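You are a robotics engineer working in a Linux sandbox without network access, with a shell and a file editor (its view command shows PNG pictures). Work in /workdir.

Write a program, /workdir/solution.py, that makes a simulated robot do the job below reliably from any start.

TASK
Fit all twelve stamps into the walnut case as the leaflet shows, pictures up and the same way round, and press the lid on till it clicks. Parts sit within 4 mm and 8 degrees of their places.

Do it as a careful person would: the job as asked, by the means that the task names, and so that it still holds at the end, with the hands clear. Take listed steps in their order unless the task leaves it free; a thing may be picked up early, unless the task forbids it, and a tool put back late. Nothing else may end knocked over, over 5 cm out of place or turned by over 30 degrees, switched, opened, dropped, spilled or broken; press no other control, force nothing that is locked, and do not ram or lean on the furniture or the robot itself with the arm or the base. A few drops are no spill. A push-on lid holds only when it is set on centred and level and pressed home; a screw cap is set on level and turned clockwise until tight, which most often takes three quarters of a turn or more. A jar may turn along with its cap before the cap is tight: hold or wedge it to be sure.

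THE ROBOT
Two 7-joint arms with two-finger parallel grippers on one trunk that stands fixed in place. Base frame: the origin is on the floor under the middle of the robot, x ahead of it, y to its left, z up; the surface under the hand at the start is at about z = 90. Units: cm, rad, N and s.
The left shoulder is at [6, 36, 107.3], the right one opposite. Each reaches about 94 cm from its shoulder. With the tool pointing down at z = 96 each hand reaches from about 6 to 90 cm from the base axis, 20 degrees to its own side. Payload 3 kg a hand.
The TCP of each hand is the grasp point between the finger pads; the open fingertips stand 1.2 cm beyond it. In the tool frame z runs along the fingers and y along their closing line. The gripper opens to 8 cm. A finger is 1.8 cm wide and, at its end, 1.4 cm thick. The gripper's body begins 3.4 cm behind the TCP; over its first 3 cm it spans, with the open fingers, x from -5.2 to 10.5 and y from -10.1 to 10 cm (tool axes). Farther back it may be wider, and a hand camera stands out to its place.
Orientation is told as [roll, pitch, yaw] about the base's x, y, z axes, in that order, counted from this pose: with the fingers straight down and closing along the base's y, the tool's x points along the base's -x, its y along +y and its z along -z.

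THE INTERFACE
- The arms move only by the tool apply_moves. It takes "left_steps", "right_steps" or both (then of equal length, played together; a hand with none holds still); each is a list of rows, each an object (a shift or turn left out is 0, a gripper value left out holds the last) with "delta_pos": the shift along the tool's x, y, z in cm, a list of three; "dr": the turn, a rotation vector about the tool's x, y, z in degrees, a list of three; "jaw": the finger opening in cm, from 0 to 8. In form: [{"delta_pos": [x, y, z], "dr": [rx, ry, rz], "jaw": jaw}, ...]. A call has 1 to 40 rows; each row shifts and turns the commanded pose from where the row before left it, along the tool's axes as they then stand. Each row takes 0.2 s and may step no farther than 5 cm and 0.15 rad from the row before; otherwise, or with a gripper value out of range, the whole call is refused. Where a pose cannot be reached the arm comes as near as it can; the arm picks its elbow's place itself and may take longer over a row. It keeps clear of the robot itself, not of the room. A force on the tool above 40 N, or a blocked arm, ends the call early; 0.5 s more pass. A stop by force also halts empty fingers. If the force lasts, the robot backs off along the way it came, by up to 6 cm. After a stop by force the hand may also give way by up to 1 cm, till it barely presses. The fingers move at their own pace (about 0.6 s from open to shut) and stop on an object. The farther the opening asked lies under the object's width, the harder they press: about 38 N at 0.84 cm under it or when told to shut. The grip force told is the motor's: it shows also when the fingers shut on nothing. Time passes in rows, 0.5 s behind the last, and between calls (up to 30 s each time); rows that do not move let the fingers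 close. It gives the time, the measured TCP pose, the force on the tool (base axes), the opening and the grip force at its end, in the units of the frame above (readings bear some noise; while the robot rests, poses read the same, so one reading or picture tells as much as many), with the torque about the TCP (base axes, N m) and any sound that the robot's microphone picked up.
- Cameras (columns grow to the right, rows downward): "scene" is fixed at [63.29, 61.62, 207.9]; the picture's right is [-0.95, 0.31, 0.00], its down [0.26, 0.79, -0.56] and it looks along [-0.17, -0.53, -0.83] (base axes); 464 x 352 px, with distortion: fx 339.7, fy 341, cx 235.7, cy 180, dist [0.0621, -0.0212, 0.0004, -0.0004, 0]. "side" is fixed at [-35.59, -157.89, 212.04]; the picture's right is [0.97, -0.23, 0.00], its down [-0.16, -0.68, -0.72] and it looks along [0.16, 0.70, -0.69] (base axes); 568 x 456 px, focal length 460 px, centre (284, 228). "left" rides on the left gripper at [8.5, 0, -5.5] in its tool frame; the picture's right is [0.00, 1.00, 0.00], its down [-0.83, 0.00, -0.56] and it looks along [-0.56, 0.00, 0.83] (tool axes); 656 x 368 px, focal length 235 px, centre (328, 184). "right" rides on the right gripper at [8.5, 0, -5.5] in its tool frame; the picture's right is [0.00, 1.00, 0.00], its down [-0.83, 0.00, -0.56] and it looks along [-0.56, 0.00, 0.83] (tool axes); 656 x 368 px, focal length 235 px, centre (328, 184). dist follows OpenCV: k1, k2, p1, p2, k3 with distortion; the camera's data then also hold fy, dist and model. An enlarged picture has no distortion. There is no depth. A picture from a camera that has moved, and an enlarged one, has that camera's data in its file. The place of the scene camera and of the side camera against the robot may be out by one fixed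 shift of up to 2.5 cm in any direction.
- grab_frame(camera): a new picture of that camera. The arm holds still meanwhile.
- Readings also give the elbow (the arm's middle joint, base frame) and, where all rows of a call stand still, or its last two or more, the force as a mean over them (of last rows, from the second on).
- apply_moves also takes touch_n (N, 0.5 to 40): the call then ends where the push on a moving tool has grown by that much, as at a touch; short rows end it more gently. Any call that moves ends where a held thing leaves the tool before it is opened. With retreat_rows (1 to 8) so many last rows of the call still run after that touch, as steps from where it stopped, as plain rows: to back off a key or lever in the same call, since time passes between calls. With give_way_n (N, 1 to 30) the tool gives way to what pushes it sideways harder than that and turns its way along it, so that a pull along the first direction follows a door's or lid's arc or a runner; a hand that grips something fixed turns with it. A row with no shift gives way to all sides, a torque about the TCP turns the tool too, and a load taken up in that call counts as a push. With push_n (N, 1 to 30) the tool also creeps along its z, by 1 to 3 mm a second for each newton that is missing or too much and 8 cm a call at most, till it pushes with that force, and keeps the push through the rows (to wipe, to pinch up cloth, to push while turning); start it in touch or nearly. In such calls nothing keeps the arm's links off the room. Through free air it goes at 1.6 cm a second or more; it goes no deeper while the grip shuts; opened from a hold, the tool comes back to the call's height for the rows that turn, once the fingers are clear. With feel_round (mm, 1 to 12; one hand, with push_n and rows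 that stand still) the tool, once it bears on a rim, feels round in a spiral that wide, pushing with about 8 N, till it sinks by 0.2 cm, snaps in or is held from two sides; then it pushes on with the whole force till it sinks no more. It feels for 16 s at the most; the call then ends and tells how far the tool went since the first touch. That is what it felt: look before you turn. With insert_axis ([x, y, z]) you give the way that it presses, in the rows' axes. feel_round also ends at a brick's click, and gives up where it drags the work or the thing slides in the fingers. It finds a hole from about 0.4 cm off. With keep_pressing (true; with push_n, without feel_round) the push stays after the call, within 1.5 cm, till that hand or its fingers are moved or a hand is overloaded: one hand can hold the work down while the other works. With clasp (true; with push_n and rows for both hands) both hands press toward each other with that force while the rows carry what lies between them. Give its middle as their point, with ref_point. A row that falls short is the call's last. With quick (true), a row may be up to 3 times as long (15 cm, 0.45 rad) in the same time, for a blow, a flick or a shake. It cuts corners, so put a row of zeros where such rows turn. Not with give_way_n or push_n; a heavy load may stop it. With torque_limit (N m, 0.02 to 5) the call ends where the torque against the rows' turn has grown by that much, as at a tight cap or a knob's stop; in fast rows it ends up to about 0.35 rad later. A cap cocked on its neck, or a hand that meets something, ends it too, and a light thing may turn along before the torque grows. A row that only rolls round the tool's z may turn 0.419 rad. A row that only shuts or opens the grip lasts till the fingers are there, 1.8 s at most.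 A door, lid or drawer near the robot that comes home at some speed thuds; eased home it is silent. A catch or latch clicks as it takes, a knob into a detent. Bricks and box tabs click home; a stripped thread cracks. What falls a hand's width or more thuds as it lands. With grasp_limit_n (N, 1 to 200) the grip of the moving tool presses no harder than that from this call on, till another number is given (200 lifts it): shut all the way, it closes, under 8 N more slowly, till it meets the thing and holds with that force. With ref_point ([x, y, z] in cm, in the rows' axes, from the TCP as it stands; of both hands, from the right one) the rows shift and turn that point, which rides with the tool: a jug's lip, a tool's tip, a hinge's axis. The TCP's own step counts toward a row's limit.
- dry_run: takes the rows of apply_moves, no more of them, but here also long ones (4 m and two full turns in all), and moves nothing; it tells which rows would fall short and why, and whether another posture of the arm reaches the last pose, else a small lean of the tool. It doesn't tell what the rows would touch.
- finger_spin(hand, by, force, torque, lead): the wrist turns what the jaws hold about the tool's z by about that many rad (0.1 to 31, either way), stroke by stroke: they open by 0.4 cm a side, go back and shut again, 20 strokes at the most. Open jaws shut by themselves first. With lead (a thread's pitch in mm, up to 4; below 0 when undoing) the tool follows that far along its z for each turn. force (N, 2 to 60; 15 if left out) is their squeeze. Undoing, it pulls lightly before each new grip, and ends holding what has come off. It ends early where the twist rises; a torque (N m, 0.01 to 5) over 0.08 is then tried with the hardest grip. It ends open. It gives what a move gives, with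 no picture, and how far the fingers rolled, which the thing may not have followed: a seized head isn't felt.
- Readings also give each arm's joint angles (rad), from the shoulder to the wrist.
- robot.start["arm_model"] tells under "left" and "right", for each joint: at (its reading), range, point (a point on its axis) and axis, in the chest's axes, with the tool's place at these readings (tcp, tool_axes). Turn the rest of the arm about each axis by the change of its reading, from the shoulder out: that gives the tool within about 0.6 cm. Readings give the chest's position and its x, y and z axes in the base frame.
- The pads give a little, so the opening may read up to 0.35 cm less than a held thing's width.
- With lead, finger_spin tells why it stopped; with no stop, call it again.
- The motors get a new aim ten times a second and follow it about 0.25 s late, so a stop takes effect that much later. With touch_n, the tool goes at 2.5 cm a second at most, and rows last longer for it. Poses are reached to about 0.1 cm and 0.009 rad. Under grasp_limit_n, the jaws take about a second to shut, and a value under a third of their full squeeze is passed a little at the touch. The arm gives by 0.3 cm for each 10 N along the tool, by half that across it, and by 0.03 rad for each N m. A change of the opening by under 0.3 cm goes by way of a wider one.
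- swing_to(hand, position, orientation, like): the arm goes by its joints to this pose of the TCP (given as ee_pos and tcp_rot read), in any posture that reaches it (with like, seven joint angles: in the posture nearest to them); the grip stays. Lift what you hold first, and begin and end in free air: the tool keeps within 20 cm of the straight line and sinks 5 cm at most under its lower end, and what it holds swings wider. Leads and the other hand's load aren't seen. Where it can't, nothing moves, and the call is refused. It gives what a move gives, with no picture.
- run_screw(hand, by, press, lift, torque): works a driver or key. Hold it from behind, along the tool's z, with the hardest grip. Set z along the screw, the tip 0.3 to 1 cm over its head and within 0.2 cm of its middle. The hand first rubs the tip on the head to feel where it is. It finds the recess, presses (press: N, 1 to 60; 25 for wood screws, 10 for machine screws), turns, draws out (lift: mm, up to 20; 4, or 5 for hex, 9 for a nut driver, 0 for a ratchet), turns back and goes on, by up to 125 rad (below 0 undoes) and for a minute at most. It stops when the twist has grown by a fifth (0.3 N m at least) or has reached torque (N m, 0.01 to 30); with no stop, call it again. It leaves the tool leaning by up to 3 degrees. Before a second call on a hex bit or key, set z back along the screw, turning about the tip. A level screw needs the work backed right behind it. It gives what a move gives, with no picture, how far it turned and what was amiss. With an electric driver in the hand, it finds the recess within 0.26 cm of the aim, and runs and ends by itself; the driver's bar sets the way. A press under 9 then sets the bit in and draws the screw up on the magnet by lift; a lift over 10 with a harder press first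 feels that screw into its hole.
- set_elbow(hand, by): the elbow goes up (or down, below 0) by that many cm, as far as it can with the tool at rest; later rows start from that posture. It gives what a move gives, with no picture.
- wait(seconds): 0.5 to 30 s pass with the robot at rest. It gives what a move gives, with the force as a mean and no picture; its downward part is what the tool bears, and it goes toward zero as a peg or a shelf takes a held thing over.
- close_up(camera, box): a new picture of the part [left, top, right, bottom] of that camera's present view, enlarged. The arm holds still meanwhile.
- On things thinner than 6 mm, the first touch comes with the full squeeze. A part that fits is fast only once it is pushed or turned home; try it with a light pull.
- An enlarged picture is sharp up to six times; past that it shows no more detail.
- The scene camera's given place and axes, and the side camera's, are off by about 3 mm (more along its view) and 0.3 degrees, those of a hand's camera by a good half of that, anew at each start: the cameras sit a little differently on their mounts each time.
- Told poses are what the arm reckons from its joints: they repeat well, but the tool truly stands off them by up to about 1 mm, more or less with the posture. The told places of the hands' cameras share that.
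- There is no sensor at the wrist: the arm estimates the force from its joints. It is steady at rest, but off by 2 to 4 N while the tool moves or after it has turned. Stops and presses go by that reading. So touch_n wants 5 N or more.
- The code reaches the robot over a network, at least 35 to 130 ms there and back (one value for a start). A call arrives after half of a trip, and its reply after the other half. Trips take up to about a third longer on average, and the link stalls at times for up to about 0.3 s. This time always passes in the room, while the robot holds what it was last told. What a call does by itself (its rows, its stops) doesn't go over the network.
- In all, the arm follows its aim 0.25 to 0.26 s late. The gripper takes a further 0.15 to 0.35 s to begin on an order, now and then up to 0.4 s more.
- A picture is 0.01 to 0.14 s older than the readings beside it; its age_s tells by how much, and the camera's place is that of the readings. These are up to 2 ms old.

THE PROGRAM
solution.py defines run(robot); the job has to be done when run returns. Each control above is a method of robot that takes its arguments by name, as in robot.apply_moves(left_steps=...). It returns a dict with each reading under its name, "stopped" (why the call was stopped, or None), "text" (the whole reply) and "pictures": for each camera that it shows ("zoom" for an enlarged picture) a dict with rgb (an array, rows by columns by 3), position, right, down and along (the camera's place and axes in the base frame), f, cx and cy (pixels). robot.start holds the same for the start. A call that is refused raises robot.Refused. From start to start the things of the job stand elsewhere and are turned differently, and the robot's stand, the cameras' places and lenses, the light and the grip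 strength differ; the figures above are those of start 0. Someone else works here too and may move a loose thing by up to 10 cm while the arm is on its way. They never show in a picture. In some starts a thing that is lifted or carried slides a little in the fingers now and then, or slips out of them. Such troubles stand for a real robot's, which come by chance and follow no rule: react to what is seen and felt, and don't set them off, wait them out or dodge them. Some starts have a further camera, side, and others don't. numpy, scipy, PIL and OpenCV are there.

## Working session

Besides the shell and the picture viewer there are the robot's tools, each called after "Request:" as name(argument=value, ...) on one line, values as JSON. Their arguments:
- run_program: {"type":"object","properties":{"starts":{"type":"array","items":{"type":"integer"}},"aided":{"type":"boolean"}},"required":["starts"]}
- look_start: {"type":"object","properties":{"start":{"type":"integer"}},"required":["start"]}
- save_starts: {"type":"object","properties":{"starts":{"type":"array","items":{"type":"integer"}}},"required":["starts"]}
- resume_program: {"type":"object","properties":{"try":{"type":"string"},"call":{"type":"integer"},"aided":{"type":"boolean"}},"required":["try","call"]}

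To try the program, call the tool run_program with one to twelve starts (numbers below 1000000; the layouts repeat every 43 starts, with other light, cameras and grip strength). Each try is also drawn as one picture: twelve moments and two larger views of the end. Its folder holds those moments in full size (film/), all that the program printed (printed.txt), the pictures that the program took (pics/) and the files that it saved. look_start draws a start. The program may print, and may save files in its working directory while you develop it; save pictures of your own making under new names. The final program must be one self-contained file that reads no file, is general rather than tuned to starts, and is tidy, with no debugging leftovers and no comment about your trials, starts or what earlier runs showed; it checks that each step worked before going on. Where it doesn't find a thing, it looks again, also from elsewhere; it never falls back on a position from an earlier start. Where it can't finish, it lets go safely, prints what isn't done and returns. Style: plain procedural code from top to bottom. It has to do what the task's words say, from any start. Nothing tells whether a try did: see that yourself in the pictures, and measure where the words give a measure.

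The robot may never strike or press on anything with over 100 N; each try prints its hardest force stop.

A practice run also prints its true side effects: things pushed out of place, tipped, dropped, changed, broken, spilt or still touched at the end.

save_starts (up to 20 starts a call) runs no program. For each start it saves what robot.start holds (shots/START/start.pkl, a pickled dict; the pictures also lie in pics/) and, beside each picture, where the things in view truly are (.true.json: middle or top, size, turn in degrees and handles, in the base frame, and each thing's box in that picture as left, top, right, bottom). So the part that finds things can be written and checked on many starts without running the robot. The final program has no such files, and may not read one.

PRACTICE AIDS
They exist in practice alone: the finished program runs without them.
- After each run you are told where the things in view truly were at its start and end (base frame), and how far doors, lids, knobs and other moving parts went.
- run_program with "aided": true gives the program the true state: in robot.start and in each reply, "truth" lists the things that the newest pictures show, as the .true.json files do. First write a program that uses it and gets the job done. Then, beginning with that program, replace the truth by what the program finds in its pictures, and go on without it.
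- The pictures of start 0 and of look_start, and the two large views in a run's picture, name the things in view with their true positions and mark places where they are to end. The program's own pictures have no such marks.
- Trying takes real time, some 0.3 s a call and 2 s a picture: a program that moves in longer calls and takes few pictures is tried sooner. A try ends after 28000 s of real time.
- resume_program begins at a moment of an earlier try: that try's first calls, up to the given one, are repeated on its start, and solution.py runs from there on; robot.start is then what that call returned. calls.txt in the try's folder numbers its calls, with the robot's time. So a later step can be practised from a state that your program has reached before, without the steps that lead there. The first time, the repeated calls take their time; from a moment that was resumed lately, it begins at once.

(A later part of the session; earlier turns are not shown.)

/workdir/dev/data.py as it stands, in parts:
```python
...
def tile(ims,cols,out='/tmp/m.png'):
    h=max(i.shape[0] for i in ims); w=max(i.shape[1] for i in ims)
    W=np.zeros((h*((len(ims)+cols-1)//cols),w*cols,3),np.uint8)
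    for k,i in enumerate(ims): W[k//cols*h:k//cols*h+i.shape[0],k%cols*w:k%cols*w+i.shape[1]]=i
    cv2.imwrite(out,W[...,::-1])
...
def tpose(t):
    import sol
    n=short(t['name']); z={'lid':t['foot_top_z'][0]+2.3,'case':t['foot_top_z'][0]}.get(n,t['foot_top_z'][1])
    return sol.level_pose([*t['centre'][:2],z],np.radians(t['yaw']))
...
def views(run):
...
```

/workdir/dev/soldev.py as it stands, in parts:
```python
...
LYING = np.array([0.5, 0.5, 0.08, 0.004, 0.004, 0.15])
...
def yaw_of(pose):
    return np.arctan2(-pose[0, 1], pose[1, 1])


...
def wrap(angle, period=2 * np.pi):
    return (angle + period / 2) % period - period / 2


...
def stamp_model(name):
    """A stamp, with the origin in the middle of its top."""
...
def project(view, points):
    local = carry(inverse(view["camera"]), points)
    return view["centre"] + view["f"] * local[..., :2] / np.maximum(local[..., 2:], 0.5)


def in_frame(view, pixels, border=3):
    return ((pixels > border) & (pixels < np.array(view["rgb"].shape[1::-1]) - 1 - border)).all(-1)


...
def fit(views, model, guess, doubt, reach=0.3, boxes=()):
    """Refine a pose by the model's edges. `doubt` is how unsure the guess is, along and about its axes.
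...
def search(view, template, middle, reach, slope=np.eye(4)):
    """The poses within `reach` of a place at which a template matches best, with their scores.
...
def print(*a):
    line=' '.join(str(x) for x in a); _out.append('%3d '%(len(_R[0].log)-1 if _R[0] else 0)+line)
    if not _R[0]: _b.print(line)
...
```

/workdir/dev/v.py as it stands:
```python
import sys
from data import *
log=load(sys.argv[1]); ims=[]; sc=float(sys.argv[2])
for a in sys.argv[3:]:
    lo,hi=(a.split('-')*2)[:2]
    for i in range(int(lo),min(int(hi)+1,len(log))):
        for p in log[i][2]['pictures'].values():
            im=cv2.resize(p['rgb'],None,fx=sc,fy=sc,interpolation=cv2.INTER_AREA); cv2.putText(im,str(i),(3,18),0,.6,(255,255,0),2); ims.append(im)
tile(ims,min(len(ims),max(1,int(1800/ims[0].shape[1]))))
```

Request:
run_program(starts=[3,6,9,13,17,18,19,20,22,26,28,30], aided=true)

```text
start 3: the program ran to its end; ended at 434 s after 243 calls; force stops 0; side effects: none; picture: runs/018_start3/film.png
truly, at the start (base frame, cm): walnut stamp case middle [76.5, 3.8, 91.0], turned -99.0 degrees; house stamp middle [74.3, -22.9, 91.3], turned 41.0 degrees; bird stamp middle [62.5, -16.8, 91.3], turned 62.0 degrees; leaf stamp middle [78.2, 21.6, 91.3], turned -161.0 degrees; toadstool stamp middle [78.8, 27.7, 91.3], turned 175.0 degrees; cat stamp middle [72.3, 36.2, 91.3], turned -94.0 degrees; tree stamp middle [82.5, -16.0, 91.3], turned 89.0 degrees; heart stamp middle [63.9, -4.5, 91.3], turned 25.0 degrees; star stamp middle [70.0, -12.0, 91.3], turned 150.0 degrees; flower stamp middle [61.0, 8.6, 91.3], turned -134.0 degrees; cup stamp middle [86.0, 30.7, 91.3], turned 79.0 degrees; apple stamp middle [59.2, 30.1, 91.3], turned 93.0 degrees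; cloud stamp middle [62.3, 22.0, 91.3], turned -165.0 degrees; stamp case lid middle [93.8, -29.5, 92.2], turned 8.0 degrees
truly, at the end (base frame, cm): walnut stamp case middle [76.7, 3.8, 91.0], turned -99.0 degrees; house stamp middle [80.5, 8.3, 91.9], turned -99.0 degrees; bird stamp middle [79.7, 3.4, 91.9], turned -100.0 degrees; leaf stamp middle [79.9, -1.9, 91.9], turned -99.0 degrees; toadstool stamp middle [77.3, 0.5, 91.9], turned -100.0 degrees; cat stamp middle [76.8, -2.4, 91.9], turned -99.0 degrees; tree stamp middle [75.9, 11.1, 91.9], turned -99.0 degrees; heart stamp middle [77.5, 7.8, 91.9], turned -99.0 degrees; star stamp middle [76.7, 3.8, 91.9], turned -99.0 degrees; flower stamp middle [74.5, 8.4, 91.9], turned -100.0 degrees; cup stamp middle [73.6, 3.5, 91.9], turned -99.0 degrees; apple stamp middle [73.9, -1.9, 91.9], turned -99.0 degrees; cloud stamp middle [71.8, -1.4, 91.9], turned -99.0 degrees; stamp case lid middle [76.7, 3.8, 93.6], turned 81.0 degrees; ink refill middle [75.0, -69.0, 96.7], turned -90.0 degrees; trim ring middle [75.0, -63.0, 94.0], turned -90.0 degrees
real 448 cpu 28 packed 12 243 All twelve stamps are in their places and the lid has clicked.

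start 6: the program ran to its end; ended at 290 s after 127 calls; force stops 0; side effects: none; picture: runs/018_start6/film.png
truly, at the start (base frame, cm): walnut stamp case middle [75.3, 15.5, 91.0], turned -87.0 degrees; house stamp middle [59.1, 0.8, 91.3], turned 69.0 degrees; bird stamp middle [61.3, 18.5, 91.3], turned -47.0 degrees; leaf stamp middle [93.5, 43.9, 91.3], turned 18.0 degrees; toadstool stamp middle [72.9, 33.2, 91.3], turned 94.0 degrees; cat stamp middle [77.8, 40.6, 91.3], turned -26.0 degrees; tree stamp middle [60.4, -23.1, 91.3], turned -128.0 degrees; heart stamp middle [66.7, 2.4, 91.3], turned 3.0 degrees; star stamp middle [75.7, -4.8, 91.3], turned -113.0 degrees; flower stamp middle [64.1, 26.2, 91.3], turned 148.0 degrees; cup stamp middle [64.0, 44.7, 91.3], turned 90.0 degrees; apple stamp middle [57.0, 25.3, 91.3], turned -84.0 degrees; cloud stamp middle [61.2, 11.4, 91.3], turned -6.0 degrees; stamp case lid middle [75.3, -25.7, 92.2], turned -126.0 degrees
truly, at the end (base frame, cm): walnut stamp case middle [75.3, 15.5, 91.0], turned -87.0 degrees; house stamp middle [78.2, 20.7, 91.9], turned -87.0 degrees; bird stamp middle [61.2, 18.5, 91.3], turned -48.0 degrees; leaf stamp middle [67.8, 19.5, 91.0], turned -86.0 degrees; toadstool stamp middle [72.9, 33.2, 91.3], turned 94.0 degrees; cat stamp middle [77.8, 40.6, 91.3], turned -26.0 degrees; tree stamp middle [60.4, -23.1, 91.3], turned -128.0 degrees; heart stamp middle [66.7, 2.4, 91.3], turned 3.0 degrees; star stamp middle [75.7, -4.8, 91.3], turned -113.0 degrees; flower stamp middle [64.1, 26.2, 91.3], turned 148.0 degrees; cup stamp middle [64.0, 44.7, 91.3], turned 90.0 degrees; apple stamp middle [57.0, 25.3, 91.3], turned -84.0 degrees; cloud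 stamp middle [61.2, 11.4, 91.3], turned -6.0 degrees; stamp case lid middle [75.3, -25.7, 92.2], turned -126.0 degrees; ink refill middle [75.0, -59.0, 96.7], turned -90.0 degrees; trim ring middle [75.0, -53.0, 94.0], turned -90.0 degrees
real 318 cpu 57 packed 1 127 Not done: the lid is off; not packed: leaf, cat, bird, tree, toadstool, apple, heart, flower, star, cup, cloud

start 9: the program ran to its end; ended at 437 s after 255 calls; force stops 0; side effects: none; picture: runs/018_start9/film.png
truly, at the start (base frame, cm): walnut stamp case middle [76.9, -7.4, 91.0], turned -79.0 degrees; house stamp middle [68.6, -49.3, 91.3], turned -148.0 degrees; bird stamp middle [64.8, -28.1, 91.3], turned 120.0 degrees; leaf stamp middle [78.8, 7.5, 91.3], turned 25.0 degrees; toadstool stamp middle [63.6, 5.0, 91.3], turned -170.0 degrees; cat stamp middle [75.1, 16.1, 91.3], turned 32.0 degrees; tree stamp middle [77.9, -34.2, 91.3], turned 79.0 degrees; heart stamp middle [62.9, -17.4, 91.3], turned -101.0 degrees; star stamp middle [67.1, -38.1, 91.3], turned 93.0 degrees; flower stamp middle [61.2, -10.1, 91.3], turned -75.0 degrees; cup stamp middle [67.3, 16.9, 91.3], turned 134.0 degrees; apple stamp middle [65.6, -3.0, 91.3], turned 92.0 degrees; cloud stamp middle [93.2, 24.8, 91.3], turned 127.0 degrees; stamp case lid middle [84.2, -47.8, 92.2], turned -91.0 degrees
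truly, at the end (base frame, cm): walnut stamp case middle [77.1, -7.1, 91.0], turned -79.0 degrees; house stamp middle [79.2, -1.6, 91.9], turned -79.0 degrees; bird stamp middle [80.1, -6.4, 91.9], turned -79.0 degrees; leaf stamp middle [82.1, -11.3, 91.9], turned -79.0 degrees; toadstool stamp middle [78.8, -9.9, 91.9], turned -80.0 degrees; cat stamp middle [79.4, -12.9, 91.9], turned -79.0 degrees; tree stamp middle [74.0, -0.5, 91.9], turned -79.0 degrees; heart stamp middle [76.5, -3.0, 91.9], turned -79.0 degrees; star stamp middle [77.3, -7.1, 91.9], turned -79.0 degrees; flower stamp middle [73.5, -3.6, 91.9], turned -79.0 degrees; cup stamp middle [74.5, -8.4, 91.9], turned -79.0 degrees; apple stamp middle [76.5, -13.4, 91.9], turned -79.0 degrees; cloud stamp middle [74.4, -13.6, 91.9], turned -80.0 degrees; stamp case lid middle [77.1, -7.1, 93.6], turned -79.0 degrees; pen barrel middle [75.0, -67.0, 95.5], turned -90.0 degrees; ink refill middle [75.0, -79.0, 96.7], turned -90.0 degrees
truly, parts that move: left stock cupboard door turns from 0 (shut) to 108 (open) degrees: 0 at the start, 0 to 0 on the way, 0 at the end
real 480 cpu 28 packed 12 255 All twelve stamps are in their places and the lid has clicked.

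start 13: the program ran to its end; ended at 470 s after 261 calls; force stops 0; side effects: none; picture: runs/018_start13/film.png
truly, at the start (base frame, cm): walnut stamp case middle [66.5, 1.1, 91.0], turned -9.0 degrees; house stamp middle [60.9, -13.3, 91.3], turned 84.0 degrees; bird stamp middle [68.3, -44.2, 91.3], turned 94.0 degrees; leaf stamp middle [59.5, 19.2, 91.3], turned -59.0 degrees; toadstool stamp middle [67.8, 29.3, 91.3], turned 130.0 degrees; cat stamp middle [81.9, 17.6, 91.3], turned 148.0 degrees; tree stamp middle [69.2, -12.6, 91.3], turned 66.0 degrees; heart stamp middle [68.7, -20.9, 91.3], turned 125.0 degrees; star stamp middle [81.8, 6.8, 91.3], turned 83.0 degrees; flower stamp middle [62.8, -20.6, 91.3], turned -99.0 degrees; cup stamp middle [67.1, 21.5, 91.3], turned 48.0 degrees; apple stamp middle [60.1, 28.4, 91.3], turned -117.0 degrees; cloud stamp middle [74.7, 29.3, 91.3], turned 72.0 degrees; stamp case lid middle [87.8, -36.4, 92.2], turned -144.0 degrees
truly, at the end (base frame, cm): walnut stamp case middle [66.6, 1.4, 91.0], turned -8.0 degrees; house stamp middle [62.0, 5.2, 91.9], turned -8.0 degrees; bird stamp middle [67.0, 4.5, 91.9], turned -8.0 degrees; leaf stamp middle [72.2, 4.7, 91.9], turned -8.0 degrees; toadstool stamp middle [69.8, 2.1, 91.9], turned -8.0 degrees; cat stamp middle [72.7, 1.7, 91.9], turned -9.0 degrees; tree stamp middle [59.3, 0.4, 91.9], turned -9.0 degrees; heart stamp middle [62.5, 2.1, 91.9], turned -8.0 degrees; star stamp middle [66.5, 1.6, 91.9], turned -9.0 degrees; flower stamp middle [62.0, -0.8, 91.9], turned -9.0 degrees; cup stamp middle [66.9, -1.6, 91.9], turned -8.0 degrees; apple stamp middle [72.3, -1.2, 91.9], turned -8.0 degrees; cloud stamp middle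 [71.9, -3.3, 91.9], turned -8.0 degrees; stamp case lid middle [66.6, 1.4, 93.6], turned 172.0 degrees; ink refill middle [75.0, -74.0, 96.7], turned -90.0 degrees; trim ring middle [75.0, -68.0, 94.0], turned -90.0 degrees
truly, parts that move: left stock cupboard door turns from 0 (shut) to 108 (open) degrees: 0 at the start, 0 to 0 on the way, 0 at the end; right stock cupboard door turns from 0 (shut) to 108 (open) degrees: 0 at the start, 0 to 0 on the way, 0 at the end
real 522 cpu 35 packed 12 261 All twelve stamps are in their places and the lid has clicked.

start 17: the program ran to its end; ended at 85 s after 47 calls; force stops 0; side effects: none; picture: runs/018_start17/film.png
truly, at the start (base frame, cm): walnut stamp case middle [76.8, -5.0, 91.0], turned -85.0 degrees; house stamp middle [60.2, -18.9, 91.3], turned -67.0 degrees; bird stamp middle [68.4, -18.7, 91.3], turned -16.0 degrees; leaf stamp middle [77.6, 24.6, 91.3], turned -121.0 degrees; toadstool stamp middle [60.3, 21.4, 91.3], turned 75.0 degrees; cat stamp middle [75.5, 16.8, 91.3], turned 132.0 degrees; tree stamp middle [75.4, -26.9, 91.3], turned 32.0 degrees; heart stamp middle [75.7, -19.5, 91.3], turned 83.0 degrees; star stamp middle [86.3, -29.2, 91.3], turned -89.0 degrees; flower stamp middle [64.1, 4.0, 91.3], turned 145.0 degrees; cup stamp middle [71.6, 9.0, 91.3], turned 13.0 degrees; apple stamp middle [71.7, 27.0, 91.3], turned 102.0 degrees; cloud stamp middle [61.0, -4.2, 91.3], turned -179.0 degrees; stamp case lid middle [86.7, -41.6, 92.2], turned -162.0 degrees; leaflet middle [98.6, -2.4, 103.3], turned -81.0 degrees
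truly, at the end (base frame, cm): walnut stamp case middle [76.8, -5.0, 91.0], turned -85.0 degrees; house stamp middle [60.2, -18.9, 91.3], turned -67.0 degrees; bird stamp middle [68.4, -18.7, 91.3], turned -16.0 degrees; leaf stamp middle [77.6, 24.6, 91.3], turned -121.0 degrees; toadstool stamp middle [60.3, 21.4, 91.3], turned 75.0 degrees; cat stamp middle [75.5, 16.8, 91.3], turned 132.0 degrees; tree stamp middle [75.4, -26.9, 91.3], turned 32.0 degrees; heart stamp middle [75.7, -19.5, 91.3], turned 83.0 degrees; star stamp middle [86.3, -29.2, 91.3], turned -89.0 degrees; flower stamp middle [64.1, 4.0, 91.3], turned 145.0 degrees; cup stamp middle [71.6, 9.0, 91.3], turned 13.0 degrees; apple stamp middle [71.7, 27.0, 91.3], turned 102.0 degrees; cloud stamp middle [61.0, -4.2, 91.3], turned -179.0 degrees; stamp case lid middle [86.7, -41.6, 92.2], turned -162.0 degrees; pen barrel middle [75.0, -67.0, 95.5], turned -90.0 degrees; ink refill middle [75.0, -79.0, 96.7], turned -90.0 degrees
real 113 cpu 17 packed 0  47 Not done: nothing packed; not found: leaf

start 18: the program ran to its end; ended at 387 s after 243 calls; force stops 0; side effects: none; picture: runs/018_start18/film.png
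truly, at the start (base frame, cm): walnut stamp case middle [76.1, 11.0, 91.0], turned 95.0 degrees; house stamp middle [65.0, -14.6, 91.3], turned -169.0 degrees; bird stamp middle [71.2, -6.0, 91.3], turned 85.0 degrees; leaf stamp middle [73.0, 28.2, 91.3], turned -72.0 degrees; toadstool stamp middle [60.3, 38.6, 91.3], turned 89.0 degrees; cat stamp middle [88.8, 38.6, 91.3], turned 5.0 degrees; tree stamp middle [65.7, 21.0, 91.3], turned 12.0 degrees; heart stamp middle [61.5, 1.3, 91.3], turned -3.0 degrees; star stamp middle [80.1, -3.0, 91.3], turned 116.0 degrees; flower stamp middle [82.3, -10.1, 91.3], turned -89.0 degrees; cup stamp middle [59.3, 11.4, 91.3], turned -26.0 degrees; apple stamp middle [66.8, 4.1, 91.3], turned 84.0 degrees; cloud stamp middle [60.2, 33.9, 91.3], turned 176.0 degrees; stamp case lid middle [74.8, -37.1, 92.2], turned 137.0 degrees; leaflet middle [101.4, 7.4, 103.3], turned -88.0 degrees
truly, at the end (base frame, cm): walnut stamp case middle [76.3, 11.0, 91.0], turned 94.0 degrees; house stamp middle [78.9, 16.2, 91.9], turned -86.0 degrees; bird stamp middle [79.3, 11.3, 91.9], turned -86.0 degrees; leaf stamp middle [80.7, 6.3, 91.9], turned -86.0 degrees; toadstool stamp middle [77.6, 8.0, 91.9], turned -86.0 degrees; cat stamp middle [77.9, 5.1, 91.9], turned -86.0 degrees; tree stamp middle [73.8, 17.9, 91.9], turned -86.0 degrees; heart stamp middle [76.1, 15.2, 91.9], turned -85.0 degrees; star stamp middle [76.4, 11.0, 91.9], turned -85.0 degrees; flower stamp middle [73.1, 14.9, 91.9], turned -85.0 degrees; cup stamp middle [73.4, 10.0, 91.9], turned -85.0 degrees; apple stamp middle [74.9, 4.8, 91.9], turned -85.0 degrees; cloud stamp middle [72.9, 4.8, 91.9], turned -85.0 degrees; stamp case lid middle [76.3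, 11.0, 93.6], turned -86.0 degrees; ink refill middle [75.0, -64.0, 96.7], turned -90.0 degrees; trim ring middle [75.0, -58.0, 94.0], turned -90.0 degrees
real 421 cpu 26 packed 12 243 All twelve stamps are in their places and the lid has clicked.

start 19: the program ran to its end; ended at 400 s after 238 calls; force stops 0; side effects: none; picture: runs/018_start19/film.png
truly, at the start (base frame, cm): walnut stamp case middle [69.8, -6.9, 91.0], turned 67.0 degrees; house stamp middle [69.0, -32.9, 91.3], turned 99.0 degrees; bird stamp middle [74.2, -21.4, 91.3], turned -169.0 degrees; leaf stamp middle [63.2, 13.2, 91.3], turned 83.0 degrees; toadstool stamp middle [82.6, 14.6, 91.3], turned -121.0 degrees; cat stamp middle [76.0, 18.2, 91.3], turned -42.0 degrees; tree stamp middle [84.5, -11.6, 91.3], turned -126.0 degrees; heart stamp middle [58.0, -26.5, 91.3], turned 126.0 degrees; star stamp middle [75.4, -32.1, 91.3], turned 61.0 degrees; flower stamp middle [94.7, -37.0, 91.3], turned -88.0 degrees; cup stamp middle [73.1, 8.5, 91.3], turned -51.0 degrees; apple stamp middle [69.9, 20.4, 91.3], turned -120.0 degrees; cloud stamp middle [68.7, 26.9, 91.3], turned -13.0 degrees; stamp case lid middle [65.4, -49.5, 92.2], turned -80.0 degrees
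truly, at the end (base frame, cm): walnut stamp case middle [69.9, -7.2, 91.0], turned 67.0 degrees; house stamp middle [74.7, -3.7, 91.9], turned -113.0 degrees; bird stamp middle [72.8, -8.3, 91.9], turned -113.0 degrees; leaf stamp middle [71.7, -13.4, 91.9], turned -113.0 degrees; toadstool stamp middle [69.7, -10.5, 91.9], turned -112.0 degrees; cat stamp middle [68.6, -13.2, 91.9], turned -113.0 degrees; tree stamp middle [70.9, 0.1, 91.9], turned -113.0 degrees; heart stamp middle [71.7, -3.4, 91.9], turned -114.0 degrees; star stamp middle [70.0, -7.2, 91.9], turned -113.0 degrees; flower stamp middle [68.9, -2.2, 91.9], turned -113.0 degrees; cup stamp middle [66.9, -6.7, 91.9], turned -113.0 degrees; apple stamp middle [65.9, -12.0, 91.9], turned -113.0 degrees; cloud stamp middle [63.9, -11.1, 91.9], turned -112.0 degrees; stamp case lid middle [69.9, -7.2, 93.6], turned -113.0 degrees; pen barrel middle [75.0, -67.0, 95.5], turned -90.0 degrees; ink refill middle [75.0, -79.0, 96.7], turned -90.0 degrees
truly, parts that move: left stock cupboard door turns from 0 (shut) to 108 (open) degrees: 0 at the start, 0 to 0 on the way, 0 at the end; right stock cupboard door turns from 0 (shut) to 108 (open) degrees: 0 at the start, 0 to 0 on the way, 0 at the end
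real 445 cpu 27 packed 12 238 All twelve stamps are in their places and the lid has clicked.

start 20: the program ran to its end; ended at 432 s after 248 calls; force stops 0; side effects: none; picture: runs/018_start20/film.png
truly, at the start (base frame, cm): walnut stamp case middle [75.4, -3.0, 91.0], turned -90.0 degrees; house stamp middle [86.6, -35.9, 91.3], turned 11.0 degrees; bird stamp middle [64.8, -7.5, 91.3], turned 57.0 degrees; leaf stamp middle [64.0, 14.1, 91.3], turned 120.0 degrees; toadstool stamp middle [61.3, 5.0, 91.3], turned -177.0 degrees; cat stamp middle [63.2, 24.3, 91.3], turned 129.0 degrees; tree stamp middle [78.0, -16.2, 91.3], turned -128.0 degrees; heart stamp middle [70.3, -20.1, 91.3], turned 150.0 degrees; star stamp middle [65.2, -27.4, 91.3], turned 154.0 degrees; flower stamp middle [60.5, -21.6, 91.3], turned 90.0 degrees; cup stamp middle [72.1, 15.9, 91.3], turned 19.0 degrees; apple stamp middle [88.3, 16.6, 91.3], turned 12.0 degrees; cloud stamp middle [74.4, 10.5, 91.3], turned 178.0 degrees; stamp case lid middle [69.5, -42.1, 92.2], turned 90.0 degrees
truly, at the end (base frame, cm): walnut stamp case middle [75.6, -3.0, 91.0], turned -90.0 degrees; house stamp middle [78.6, 2.0, 91.9], turned -90.0 degrees; bird stamp middle [78.6, -3.0, 91.9], turned -90.0 degrees; leaf stamp middle [79.6, -8.1, 91.9], turned -90.0 degrees; toadstool stamp middle [76.7, -6.0, 91.9], turned -90.0 degrees; cat stamp middle [76.7, -9.1, 91.9], turned -90.0 degrees; tree stamp middle [73.6, 4.0, 91.9], turned -90.0 degrees; heart stamp middle [75.7, 1.0, 91.9], turned -90.0 degrees; star stamp middle [75.7, -3.0, 91.9], turned -90.0 degrees; flower stamp middle [72.7, 1.1, 91.9], turned -90.0 degrees; cup stamp middle [72.7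, -3.8, 91.9], turned -90.0 degrees; apple stamp middle [73.7, -9.1, 91.9], turned -90.0 degrees; cloud stamp middle [71.7, -8.9, 91.9], turned -90.0 degrees; stamp case lid middle [75.6, -3.0, 93.6], turned 90.0 degrees; pen barrel middle [75.0, -67.0, 95.5], turned -90.0 degrees; ink refill middle [75.0, -79.0, 96.7], turned -90.0 degrees
truly, parts that move: left stock cupboard door turns from 0 (shut) to 108 (open) degrees: 0 at the start, 0 to 0 on the way, 0 at the end
real 454 cpu 26 packed 12 248 All twelve stamps are in their places and the lid has clicked.

start 22: the program ran to its end; ended at 429 s after 255 calls; force stops 0; side effects: none; picture: runs/018_start22/film.png
truly, at the start (base frame, cm): walnut stamp case middle [78.6, -16.3, 91.0], turned 97.0 degrees; house stamp middle [63.2, -26.7, 91.3], turned 2.0 degrees; bird stamp middle [65.6, -8.3, 91.3], turned -179.0 degrees; leaf stamp middle [70.2, 25.9, 91.3], turned -63.0 degrees; toadstool stamp middle [85.1, 19.9, 91.3], turned -166.0 degrees; cat stamp middle [70.2, 10.2, 91.3], turned 24.0 degrees; tree stamp middle [58.9, -35.2, 91.3], turned -21.0 degrees; heart stamp middle [84.5, -35.9, 91.3], turned 68.0 degrees; star stamp middle [59.6, -20.1, 91.3], turned -89.0 degrees; flower stamp middle [59.4, 12.3, 91.3], turned 26.0 degrees; cup stamp middle [79.2, 6.8, 91.3], turned -163.0 degrees; apple stamp middle [92.2, 17.3, 91.3], turned -48.0 degrees; cloud stamp middle [75.9, -0.4, 91.3], turned 26.0 degrees; stamp case lid middle [71.3, -38.5, 92.2], turned 180.0 degrees
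truly, at the end (base frame, cm): walnut stamp case middle [78.8, -16.3, 91.0], turned 97.0 degrees; house stamp middle [81.3, -10.9, 91.9], turned -83.0 degrees; bird stamp middle [81.9, -15.8, 91.9], turned -83.0 degrees; leaf stamp middle [83.5, -20.8, 91.9], turned -83.0 degrees; toadstool stamp middle [80.4, -19.2, 91.9], turned -83.0 degrees; cat stamp middle [80.8, -22.2, 91.9], turned -83.0 degrees; tree stamp middle [76.1, -9.5, 91.9], turned -83.0 degrees; heart stamp middle [78.5, -12.2, 91.9], turned -83.0 degrees; star stamp middle [79.0, -16.3, 91.9], turned -83.0 degrees; flower stamp middle [75.4, -12.5, 91.9], turned -83.0 degrees; cup stamp middle [76.1, -17.5, 91.9], turned -83.0 degrees; apple stamp middle [77.8, -22.5, 91.9], turned -83.0 degrees; cloud stamp middle [75.7, -22.7, 91.9], turned -83.0 degrees; stamp case lid middle [78.8, -16.3, 93.6], turned -83.0 degrees; pen barrel middle [75.0, -67.0, 95.5], turned -90.0 degrees; ink refill middle [75.0, -79.0, 96.7], turned -90.0 degrees
truly, parts that move: left stock cupboard door turns from 0 (shut) to 108 (open) degrees: 0 at the start, 0 to 0 on the way, 0 at the end
real 496 cpu 32 packed 12 255 All twelve stamps are in their places and the lid has clicked.

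start 26: the program ran to its end; ended at 395 s after 254 calls; force stops 0; side effects: none; picture: runs/018_start26/film.png
truly, at the start (base frame, cm): walnut stamp case middle [75.0, -20.1, 91.0], turned -72.0 degrees; house stamp middle [92.7, -44.8, 91.3], turned 124.0 degrees; bird stamp middle [84.8, -39.0, 91.3], turned -81.0 degrees; leaf stamp middle [75.0, -2.9, 91.3], turned 112.0 degrees; toadstool stamp middle [84.0, -5.9, 91.3], turned 78.0 degrees; cat stamp middle [78.7, 8.1, 91.3], turned 24.0 degrees; tree stamp middle [77.5, -40.2, 91.3], turned 154.0 degrees; heart stamp middle [70.1, -42.1, 91.3], turned 30.0 degrees; star stamp middle [62.3, -31.3, 91.3], turned -126.0 degrees; flower stamp middle [68.1, -2.2, 91.3], turned 42.0 degrees; cup stamp middle [62.0, -16.4, 91.3], turned 66.0 degrees; apple stamp middle [62.3, -4.1, 91.3], turned 97.0 degrees; cloud stamp middle [83.1, 0.3, 91.3], turned -45.0 degrees; stamp case lid middle [70.2, -56.6, 92.2], turned -174.0 degrees
truly, at the end (base frame, cm): walnut stamp case middle [75.0, -19.9, 91.0], turned -72.0 degrees; house stamp middle [76.4, -14.1, 91.9], turned -72.0 degrees; bird stamp middle [77.9, -18.8, 91.9], turned -72.0 degrees; leaf stamp middle [80.5, -23.4, 91.9], turned -72.0 degrees; toadstool stamp middle [77.1, -22.4, 91.9], turned -72.0 degrees; cat stamp middle [78.0, -25.3, 91.9], turned -72.0 degrees; tree stamp middle [70.9, -13.8, 91.9], turned -72.0 degrees; heart stamp middle [73.9, -15.9, 91.9], turned -72.0 degrees; star stamp middle [75.2, -19.8, 91.9], turned -72.0 degrees; flower stamp middle [71.0, -16.8, 91.9], turned -72.0 degrees; cup stamp middle [72.5, -21.5, 91.9], turned -72.0 degrees; apple stamp middle [75.2, -26.2, 91.9], turned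 -72.0 degrees; cloud stamp middle [73.2, -26.7, 91.9], turned -72.0 degrees; stamp case lid middle [75.0, -19.9, 93.6], turned -72.0 degrees; pen barrel middle [75.0, -77.0, 95.5], turned -90.0 degrees; pen parts block middle [75.0, -83.0, 92.2], turned -90.0 degrees
truly, parts that move: left stock cupboard door turns from 0 (shut) to 108 (open) degrees: 0 at the start, 0 to 0 on the way, 0 at the end
real 472 cpu 32 packed 12 254 All twelve stamps are in their places and the lid has clicked.

start 28: the program ran to its end; ended at 345 s after 202 calls; force stops 0; side effects: none; picture: runs/018_start28/film.png
truly, at the start (base frame, cm): walnut stamp case middle [71.8, -19.9, 91.0], turned -90.0 degrees; house stamp middle [66.0, -35.3, 91.3], turned 91.0 degrees; bird stamp middle [79.1, -43.1, 91.3], turned -72.0 degrees; leaf stamp middle [83.3, 4.9, 91.3], turned -52.0 degrees; toadstool stamp middle [55.2, 1.7, 91.3], turned 162.0 degrees; cat stamp middle [70.3, 11.8, 91.3], turned -3.0 degrees; tree stamp middle [56.1, -17.9, 91.3], turned 67.0 degrees; heart stamp middle [54.2, -12.2, 91.3], turned -49.0 degrees; star stamp middle [69.4, -67.2, 91.3], turned -154.0 degrees; flower stamp middle [60.8, -9.2, 91.3], turned -10.0 degrees; cup stamp middle [71.6, -2.0, 91.3], turned -98.0 degrees; apple stamp middle [78.4, -7.2, 91.3], turned 173.0 degrees; cloud stamp middle [61.9, -2.1, 91.3], turned 111.0 degrees; stamp case lid middle [63.3, -51.5, 92.2], turned 96.0 degrees
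truly, at the end (base frame, cm): walnut stamp case middle [71.2, -17.3, 91.0], turned -86.0 degrees; house stamp middle [73.9, -12.1, 91.9], turned -86.0 degrees; bird stamp middle [74.2, -17.0, 91.9], turned -86.0 degrees; leaf stamp middle [75.1, -21.9, 91.9], turned -87.0 degrees; toadstool stamp middle [72.0, -20.4, 91.9], turned -86.0 degrees; cat stamp middle [72.2, -23.3, 91.9], turned -87.0 degrees; tree stamp middle [68.9, -10.4, 91.9], turned -86.0 degrees; heart stamp middle [71.1, -13.3, 91.9], turned -86.0 degrees; star stamp middle [69.4, -67.2, 91.3], turned -154.0 degrees; flower stamp middle [68.1, -13.5, 91.9], turned -87.0 degrees; cup stamp middle [71.6, -2.0, 91.3], turned -98.0 degrees; apple stamp middle [69.3, -23.5, 91.9], turned -87.0 degrees; cloud stamp middle [61.9, -2.1, 91.3], turned 111.0 degrees; stamp case lid middle [63.3, -51.5, 92.2], turned 96.0 degrees; pen barrel middle [70.0, -82.0, 95.5], turned -90.0 degrees; pen parts block middle [70.0, -88.0, 92.2], turned -90.0 degrees
truly, parts that move: left stock cupboard door turns from 0 (shut) to 108 (open) degrees: 0 at the start, 0 to 0 on the way, 0 at the end
real 412 cpu 37 packed 8 202 Not done: the lid is off; not packed: leaf, star, cup, cloud

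start 30: the program ran to its end; ended at 410 s after 240 calls; force stops 0; side effects: none; picture: runs/018_start30/film.png
truly, at the start (base frame, cm): walnut stamp case middle [68.6, 9.1, 91.0], turned 6.0 degrees; house stamp middle [63.7, -22.3, 91.3], turned 168.0 degrees; bird stamp middle [82.0, -29.6, 91.3], turned -42.0 degrees; leaf stamp middle [68.7, 24.1, 91.3], turned 113.0 degrees; toadstool stamp middle [57.9, 19.5, 91.3], turned 170.0 degrees; cat stamp middle [81.0, 22.1, 91.3], turned -171.0 degrees; tree stamp middle [84.7, -8.4, 91.3], turned 2.0 degrees; heart stamp middle [76.1, -3.9, 91.3], turned -160.0 degrees; star stamp middle [64.5, -3.3, 91.3], turned -63.0 degrees; flower stamp middle [73.0, -20.5, 91.3], turned -116.0 degrees; cup stamp middle [75.8, 29.2, 91.3], turned 89.0 degrees; apple stamp middle [70.0, 32.6, 91.3], turned -43.0 degrees; cloud stamp middle [84.5, 8.0, 91.3], turned -136.0 degrees; stamp case lid middle [68.4, -40.5, 92.2], turned 83.0 degrees
truly, at the end (base frame, cm): walnut stamp case middle [68.9, 9.1, 91.0], turned 6.0 degrees; house stamp middle [74.3, 6.5, 91.9], turned -174.0 degrees; bird stamp middle [69.4, 6.0, 91.9], turned -175.0 degrees; leaf stamp middle [64.3, 4.5, 91.9], turned -174.0 degrees; toadstool stamp middle [66.0, 7.6, 91.9], turned -174.0 degrees; cat stamp middle [63.0, 7.4, 91.9], turned -174.0 degrees; tree stamp middle [75.8, 11.8, 91.9], turned -175.0 degrees; heart stamp middle [73.1, 9.3, 91.9], turned -175.0 degrees; star stamp middle [69.0, 8.9, 91.9], turned -175.0 degrees; flower stamp middle [72.8, 12.3, 91.9], turned -175.0 degrees; cup stamp middle [67.9, 11.8, 91.9], turned -175.0 degrees; apple stamp middle [62.7, 10.3, 91.9], turned -174.0 degrees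; cloud stamp middle [62.7, 12.5, 91.9], turned -174.0 degrees; stamp case lid middle [68.9, 9.1, 93.6], turned 6.0 degrees; ink refill middle [75.0, -69.0, 96.7], turned -90.0 degrees; trim ring middle [75.0, -63.0, 94.0], turned -90.0 degrees
real 444 cpu 25 packed 12 240 All twelve stamps are in their places and the lid has clicked.
```

```bash
cd /workdir/dev; ./d 018_start17 | tail -25; echo ======; ./d 018_start6 | tail -n +28 | cut -c1-220
```

```text
 7 spot cup .84 [71.6 8.84] .99 1.0
 8 spot cloud .83 [61.04 -4.14] 1.0 1.0
 9 spot heart .81 [75.56 -19.32] 1.0 1.0
 10 spot case .81 [76.44 -4.8] .78 .35
 11 spot house .77 [60.16 -18.88] .99 1.0
 12 spot apple .7 [71.6 26.88] .99 1.0
 13 spot tree .68 [74.24 -25.04] .46 1.0
 15 leaflet .70 [87.01 8.95]
 16 spot toadstool .83 [60.38 21.6] 1.0 1.0
 17 spot lid .68 [66.65 55.81] .0 1.0
 18 spot lid .68 [69.73 52.95] .0 1.0
 21 leaflet .83 [89.43 -3.37]
 22 spot tree .91 [75.34 -26.8] .93 1.0
 23 spot star .84 [86.34 -29.22] 1.0 1.0
 24 spot lid .78 [86.67 -41.43] .98 1.0
 26 leaflet .62 [94.71 -28.91]
 29 leaflet .77 [88.77 -2.17]
 31 leaflet .60 [85.69 19.17]
 34 leaflet .79 [89.21 -3.05]
 36 leaflet .67 [91.41 -15.83]
 39 leaflet .87 [89.21 -3.45]
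 41 leaflet .80 [88.33 1.17]
 44 leaflet .78 [90.53 -9.17]
 46 leaflet .64 [92.95 -67.05]
 47 Not done: nothing packed; not found: leaf
======
 43 track cloud 1.0 1.0 [-.01 -.05 .03]
 44 spot house .86 [59.33 -4.47] 1.0 1.0
 44 house left cost 1.9 w 3.9 open 5.5 yaw/lean [93. 20.] at [78.15 20.67]
 46 track house 1.0 1.0 [.03 -.01 -.01]
 48 grip 3.82 3.92
 48 way [-9. -9.] [9. 9.] [.12 -.12] [.12 -.12]
 50 held 1.0 .89 [.04 0 -.07 0 0 -.1] loose 1.0 [.03 0 -.09 .1 .3 -.2]
 50 case .84 .2 [-.13 -.02 -.04 -.1 -.2 .2] [.01 .01]
 50 miss [.1 .07 1.22 .7 .3 -.5]
 52 held 1.0 .89 [-.01 0 -.01 0 0 0] loose 1.0 [-.01 0 -.01 .1 .3 0]
 52 case .86 .18 [.12 .02 0 0 .1 -.1] [.03 .01]
 52 miss [-.12 0 -.02 .2 .5 .1]
 54 held 1.0 .89 [0 0 0 0 0 -.] loose 1.0 [0 0 -.01 .1 .3 0]
 54 case .85 .18 [-.02 .01 .03 0 .1 0] [.03 .01]
 54 miss [-.01 -.04 -.03 .2 .5 .1]
 55 in .05 [.5, -.7, -1.6] 97.1
 56 held 1.0 .89 [0 0 0 0 0 .] loose 1.0 [0 0 0 0 .2 0]
 56 off [.02 .01 .11 0 .1 .1] .11
 60 case .88 .42 [-.07 .02 -.01 .3 .3 0] [0 .]
 60 house 1.0 [-.06 .08 -.1] (-.08, .08) free 1.0 [.08 .5 -.1]
 60 ASIDE 0
 60 leaf left cost 19.3 w 3.3 open 4.9 yaw/lean [-177. 50.] at [58.47 -.2]
 63 track leaf .99 1.0 [.11 -.03 -.07]
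 64 STOP stopped in row 5 (left hand): the force on the tool changed by as much as was asked; the commanded pose now lies on the row's line, as far along as the tool got
 64 MISS [.86 0 -.66 .2 .2 0] ["stopped in row 5 (left hand): the force on the tool changed by as much as was asked; the commanded pose now lies on the row's line, as far along as the tool got"]
 68 spot leaf .8 [93.45 43.85] 1.0 1.0
 68 ASIDE 0
 68 leaf left cost 23.4 w 3.3 open 4.9 yaw/lean [-177. 50.] at [58.47 -.2]
 70 track leaf 1.0 1.0 [.02 -.01 .01]
 72 grip 1.8 3.27
 73 STOP stopped in row 22 (left hand): the held thing left the tool; the commanded pose is now the measured one
 73 MISS [4.17 -13.66 3.29 -4. -.2 3.2] ['stopped in row 22 (left hand): the held thing left the tool; the commanded pose is now the measured one']
 75 MISS [.06 -.31 .15 .1 0 -.1] []
 78 UNWOUND [-1.10, .69, 1.53, 1.73, -.74, 1.33, -2.62]
 80 track cloud .99 1.0 [-.01 .07 0]
 80 track bird .97 1.0 [-.06 -.02 .02]
 80 track heart .99 1.0 [-.04 .09 .03]
 80 askew leaf [.68 .68 .67] []
 82 askew leaf [.74 .71 .69] [(np.float64(.64), 65.6, 18.9, 91.9, 94), (np.float64(.64), 66.0, 19.0, 91.6, 92)]
 85 MISS [-.1 .15 -.17 -.2 0 -.2] []
 86 askew leaf [.7 .68 .68] [(np.float64(.6), 68.9, 13.0, 94.9, 40)]
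 88 MISS [-.09 .15 .27 .2 .1 .4] []
 90 askew leaf [.72 .7 .7] []
 92 askew leaf [.67 .66 .66] []
 94 askew leaf [.7 .69 .68] []
 96 askew leaf [.7 .7 .69] [(np.float64(.58), 68.7, 18.7, 91.9, 126), (np.float64(.58), 69.3, 18.5, 92.6, 50)]
 99 leaflet .82 [88.99 14.23]
101 leaflet .82 [88.77 15.11]
103 MISS [-.06 -.17 -.2 .4 .1 -.2] []
104 leaflet .66 [92.73 -1.39]
106 leaflet .70 [93.39 -59.05]
109 leaflet .78 [88.99 13.89]
111 leaflet .73 [87.01 22.25]
114 leaflet .72 [90.31 8.83]
116 leaflet .63 [93.17 -49.05]
117 MISS [-.03 .23 -.1 -.1 .1 .3] []
119 leaflet .80 [89.43 12.61]
121 leaflet .83 [88.77 15.25]
124 leaflet .62 [94.71 -9.17]
126 leaflet .78 [93.39 -65.29]
127 Not done: the lid is off; not packed: leaf, cat, bird, tree, toadstool, apple, heart, flower, star, cup, cloud
```

```bash
cd /workdir/dev && ./d 018_start28 | awk '$1>150' | cut -c1-220
```

```text
151 case .96 .44 [.05 .06 0 .1 0 .1] [0 .]
151 cat .78 [.07 .15 0] (.08, .16) free .79 [-.12 2. -3.]
151 apple .99 [.06 .2 .1] (.08, .24) free .99 [.12 -.7 -3.8]
151 heart right cost 1.7 w 1.9 open 3.5 yaw/lean [-90 20.] at [72.02 -15.71]
153 track heart 1.0 1.0 [-.1 .11 -.01]
155 grip 1.82 1.92
155 way [-.13 -9.] [9. .1] [.17 -.2] [-.16 .16]
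157 held .99 .81 [.12 .01 -.07 0 .1 .1] loose .99 [.12 .01 -.07 -.1 .3 .1]
157 case .87 .22 [-.07 -.05 0 .2 0 0] [.01 .01]
157 miss [.24 -.04 1.1 .3 .3 .3]
159 held .97 .81 [.01 0 -.01 0 0 .1] loose .97 [.01 0 -.01 -.1 .1 0]
159 case .92 .18 [0 .01 -.01 .2 .1 -.1] [.01 .01]
159 miss [.01 .03 .07 .3 .2 -.1]
160 in .9 [.7, .7, .5] 266.9
161 held .99 .81 [0 0 0 0 0 -.] loose .99 [0 0 0 -.1 -.1 0]
161 off [.05 -.01 .85 .2 .2 -.1] .86
165 case .93 .46 [.03 .04 .04 .1 .2 0] [0 .]
165 house 1.0 [-.06 .07 0] (-.08, .08) free 1.0 [.16 -.3 .4]
165 cat .78 [.07 .15 0] (.08, .16) free .78 [-.11 1.8 -2.4]
165 heart .77 [-.11 .12 -.4] (-.16, .16) free .77 [.1 -.3 -.4]
165 flower left cost 2.2 w 3.9 open 5.5 yaw/lean [-180 20.] at [68.96 -15.67]
166 MISS [.14 -.05 .16 .2 -.1 -.1] []
168 track flower .95 1.0 [.19 -.06 .02]
170 grip 3.82 3.92
170 way [-.12 -9.] [9. .19] [.18 -.11] [-.16 .12]
171 MISS [-.21 .12 -.04 .1 .1 .1] []
172 held .81 1.0 [.01 .2 -.02 -.3 0 -.4] loose .81 [.01 .09 -.21 -2.9 -.1 -.3]
172 case .69 .45 [.13 .17 -.03 -.4 .1 .2] [0 .]
172 miss [.03 -.3 1.01 -3. .1 -.6]
174 held .81 1.0 [0 0 0 0 0 -.1] loose .81 [0 0 0 0 0 -.]
174 case .75 .43 [-.01 .01 .01 -.3 .1 0] [0 .]
174 miss [-.08 -.04 -.02 -.3 -.2 0]
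176 held .81 1.0 [0 0 0 0 0 -.] loose .81 [0 0 0 0 0 -.]
176 case .71 .42 [-.01 .01 -.01 -.4 .2 0] [.01 0]
176 miss [.07 -.02 -.05 -.3 -.2 0]
177 in .75 [.7, -.5, -1.6] 299.7
178 held .81 1.0 [0 0 0 0 0 .1] loose .81 [0 0 0 0 .1 0]
178 off [.02 -.02 .8 -.3 -.2 0] .81
182 case .72 .48 [-.01 0 .05 .4 .1 0] [0 .]
182 house .65 [-.05 .08 -.4] (-.08, .08) free .56 [.56 -2.3 2.1]
182 leaf .53 [.08 .09 0] (.08, .08) free .5 [.07 -.6 -5.]
182 cat .51 [.08 .11 -.2] (.08, .16) free .67 [-.51 1.5 5.2]
182 bird .68 [-.13 .06 -.5] (-.16, .08) free .69 [.23 .9 1.6]
182 toadstool .63 [.16 .17 .4] (.16, .16) free .74 [1.12 -6.2 3.9]
182 heart .27 [.33 -.3 -.3] (-.16, .16) free .27 [-.23 1.3 -14.6]
182 flower .93 [-.1 .09 -.3] (-.16, .1) free .93 [.22 -.2 -.3]
184 case .81 .5 [.02 -.02 -.03 -.5 0 -.1] [0 .]
184 house 1.0 [-.09 .11 .1] (-.08, .08) free 1.0 [.15 -.3 -.5]
184 leaf .75 [.06 .14 -.2] (.08, .08) free .72 [1.1 2.8 5.7]
184 cat .64 [.08 .18 .7] (.08, .16) free .71 [-.36 -.8 2.7]
184 toadstool 1.0 [.13 .18 .7] (.16, .16) free 1.0 [.03 -.6 -1.5]
186 case .54 .47 [-.01 -.01 .03 -.1 -.3 -.1] [0 .01]
186 leaf .56 [.06 .12 -1.] (.08, .08) free .48 [.11 10.9 1.4]
186 NOT SEATED leaf
186 walls [0 .03]
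189 spot leaf .69 [76.08 -25.01] .97 1.0
189 FREE .98 [0 -.01 .12 3.1 -.4 0] err [.02 0 -.23] true tilt 0
189 ASIDE 0
189 leaf right cost 18.5 w 6.6 open 7.2 yaw/lean [165. 40.] at [61.62 6.41]
190 MISS [.12 .01 .23 -.2 -.1 .1] []
192 track leaf .99 1.0 [-.18 .1 .08]
194 grip .0 6.62
198 askew leaf [.75 .75 .73] [(np.float64(.83), 74.9, -21.8, 93.1, 8), (np.float64(.82), 74.9, -21.8, 93.3, 6)]
201 ASKEW leaf 1.0 [74.93 -21.79 93.11] 1 err [-.2 .1 -.09] true tilt 0
202 Not done: the lid is off; not packed: leaf, star, cup, cloud
```

```bash
cd /workdir/dev && cat > /tmp/a.py <<'E'
from data import *
from soldev import *
V=views('018_start17'); m=stamp_model('leaf'); ims=[]
for v in V:
    if v['rgb'].shape[1]!=656 or v['f']>300: continue
    t=tpose(v['truth']['leaf'])
    px=project(v,t[:3,3][None])[0]
    if not in_frame(v,px[None])[0]: continue
    h=search(v,m['template'],t[:3,3],3)
    h2=search(v,m['template'],t[:3,3],30)
    f=fit([v],m,t,LYING)
    print(v['call'],px,[(round(s,2),round(np.degrees(wrap(yaw_of(p)-yaw_of(t)))),(p-t)[:2,3],round(fit([v],m,p,LYING)['match'],2)) for s,p in h[:2]],np.round([s for s,p in h2],2),round(f['match'],2))
    x,y=px.astype(int); im=cv2.copyMakeBorder(v['rgb'].astype('u1'),40,40,40,40,0)[y:y+80,x:x+80]
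    ims.append(cv2.resize(im,None,fx=4,fy=4,interpolation=cv2.INTER_CUBIC))
tile(ims,5)
E
./p /tmp/a.py
```

```text
3 [190.44 134.73] [(np.float32(0.91), -1, array([ 0.  , -0.22]), np.float64(0.37)), (np.float32(0.64), -11, array([-1.1 , -1.76]), np.float64(0.27))] [0.91 0.64 0.63] 0.34
15 [336.79 134.59] [(np.float32(0.83), -1, array([0., 0.]), np.float64(0.37)), (np.float32(0.63), -1, array([-1.1 , -1.76]), np.float64(0.24))] [0.83 0.63 0.57] 0.37
21 [ 43.82 135.87] [(np.float32(0.84), -1, array([0.22, 0.22]), np.float64(0.5)), (np.float32(0.7), -1, array([-0.88, -1.54]), np.float64(0.39))] [0.84 0.7  0.61] 0.53
29 [251.37 157.7 ] [(np.float32(0.92), -1, array([ 0.  , -0.22]), np.float64(0.37)), (np.float32(0.67), -1, array([-1.1 , -1.76]), np.float64(0.26))] [0.92 0.67 0.62] 0.35
31 [411.11 164.73] [(np.float32(0.89), -1, array([0., 0.]), np.float64(0.37)), (np.float32(0.64), -1, array([-1.1 , -1.76]), np.float64(0.24))] [0.89 0.64 0.58] 0.37
34 [ 92.7  159.18] [(np.float32(0.83), -1, array([0.22, 0.  ]), np.float64(0.66)), (np.float32(0.61), -1, array([-0.88, -1.54]), np.float64(0.44))] [0.83 0.61 0.57] 0.67
39 [144.4   98.18] [(np.float32(0.88), -1, array([ 0.  , -0.22]), np.float64(0.39)), (np.float32(0.71), -1, array([-1.1 , -1.76]), np.float64(0.26))] [0.88 0.71 0.66] 0.37
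41 [284.92  98.39] [(np.float32(0.8), -1, array([ 0.  , -0.22]), np.float64(0.38)), (np.float32(0.63), -179, array([-0.88, -0.22]), np.float64(0.21))] [0.8  0.63 0.62] 0.38
44 [  4.22 102.63] [(np.float32(0.73), -1, array([0.22, 0.22]), np.float64(0.46)), (np.float32(0.68), -1, array([-0.88, -1.54]), np.float64(0.32))] [0.73 0.68 0.59] 0.48
```

View /tmp/m.png

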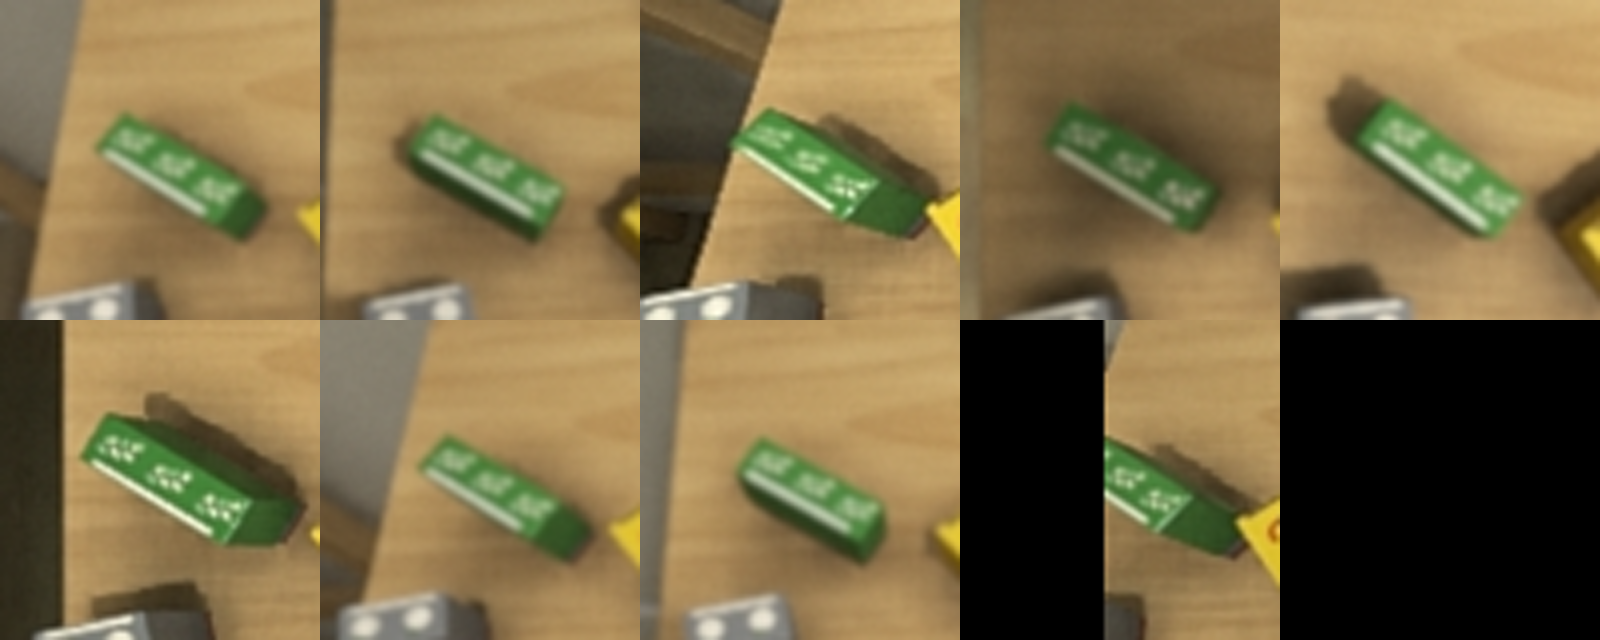

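```bash
cd /workdir/dev && ./d 018_start28 | awk '$1<60' | grep -v "spot \|held\|miss" | cut -c1-200 | head -40; python3 v.py 018_start28 0.8 165 182 184 186
```

```text
 3 leaflet .51 [73.81 20.83]
 5 FREE 1.0 [.07 -.03 .43 .5 -2.9 -.2] err [.03 .08 .09] true tilt 0
 9 leaflet .47 [75.35 32.27]
 13 leaflet .78 [84.59 -21.63]
 23 leaflet .75 [84.37 -25.17]
 28 leaflet .59 [83.71 30.61]
 30 leaflet .46 [74.69 22.69]
 33 leaflet .75 [84.37 -21.97]
 36 case .92 .34 [.11 -.08 -.17 .2 -.6 -.3] [0 .]
 36 house right cost 1.9 w 3.9 open 5.5 yaw/lean [-90 20.] at [74.75 -14.73]
 38 track house .99 1.0 [.03 -.06 -.11]
 40 grip 3.82 3.92
 40 way [-9. -9.] [9. 9.] [.12 -.12] [.12 -.12]
 48 case .91 .34 [.03 0 -.05 .4 0 0] [0 .]
 48 house right cost 2.6 w 3.9 open 5.5 yaw/lean [-90 30.] at [74.75 -14.76]
 50 track house .99 1.0 [-.08 .01 .01]
 52 grip 3.82 3.92
 52 way [-9. -9.] [9. 9.] [.12 -.12] [.12 -.12]
 54 case .74 .1 [-.13 -.02 -.02 .1 0 0] [.01 .01]
 56 case .73 .1 [.01 -.01 -.01 0 0 .1] [.01 .02]
 57 in .05 [-.7, .3, .7] 98.5
 58 off [.02 -.06 .05 .4 -.2 -.2] .06
```

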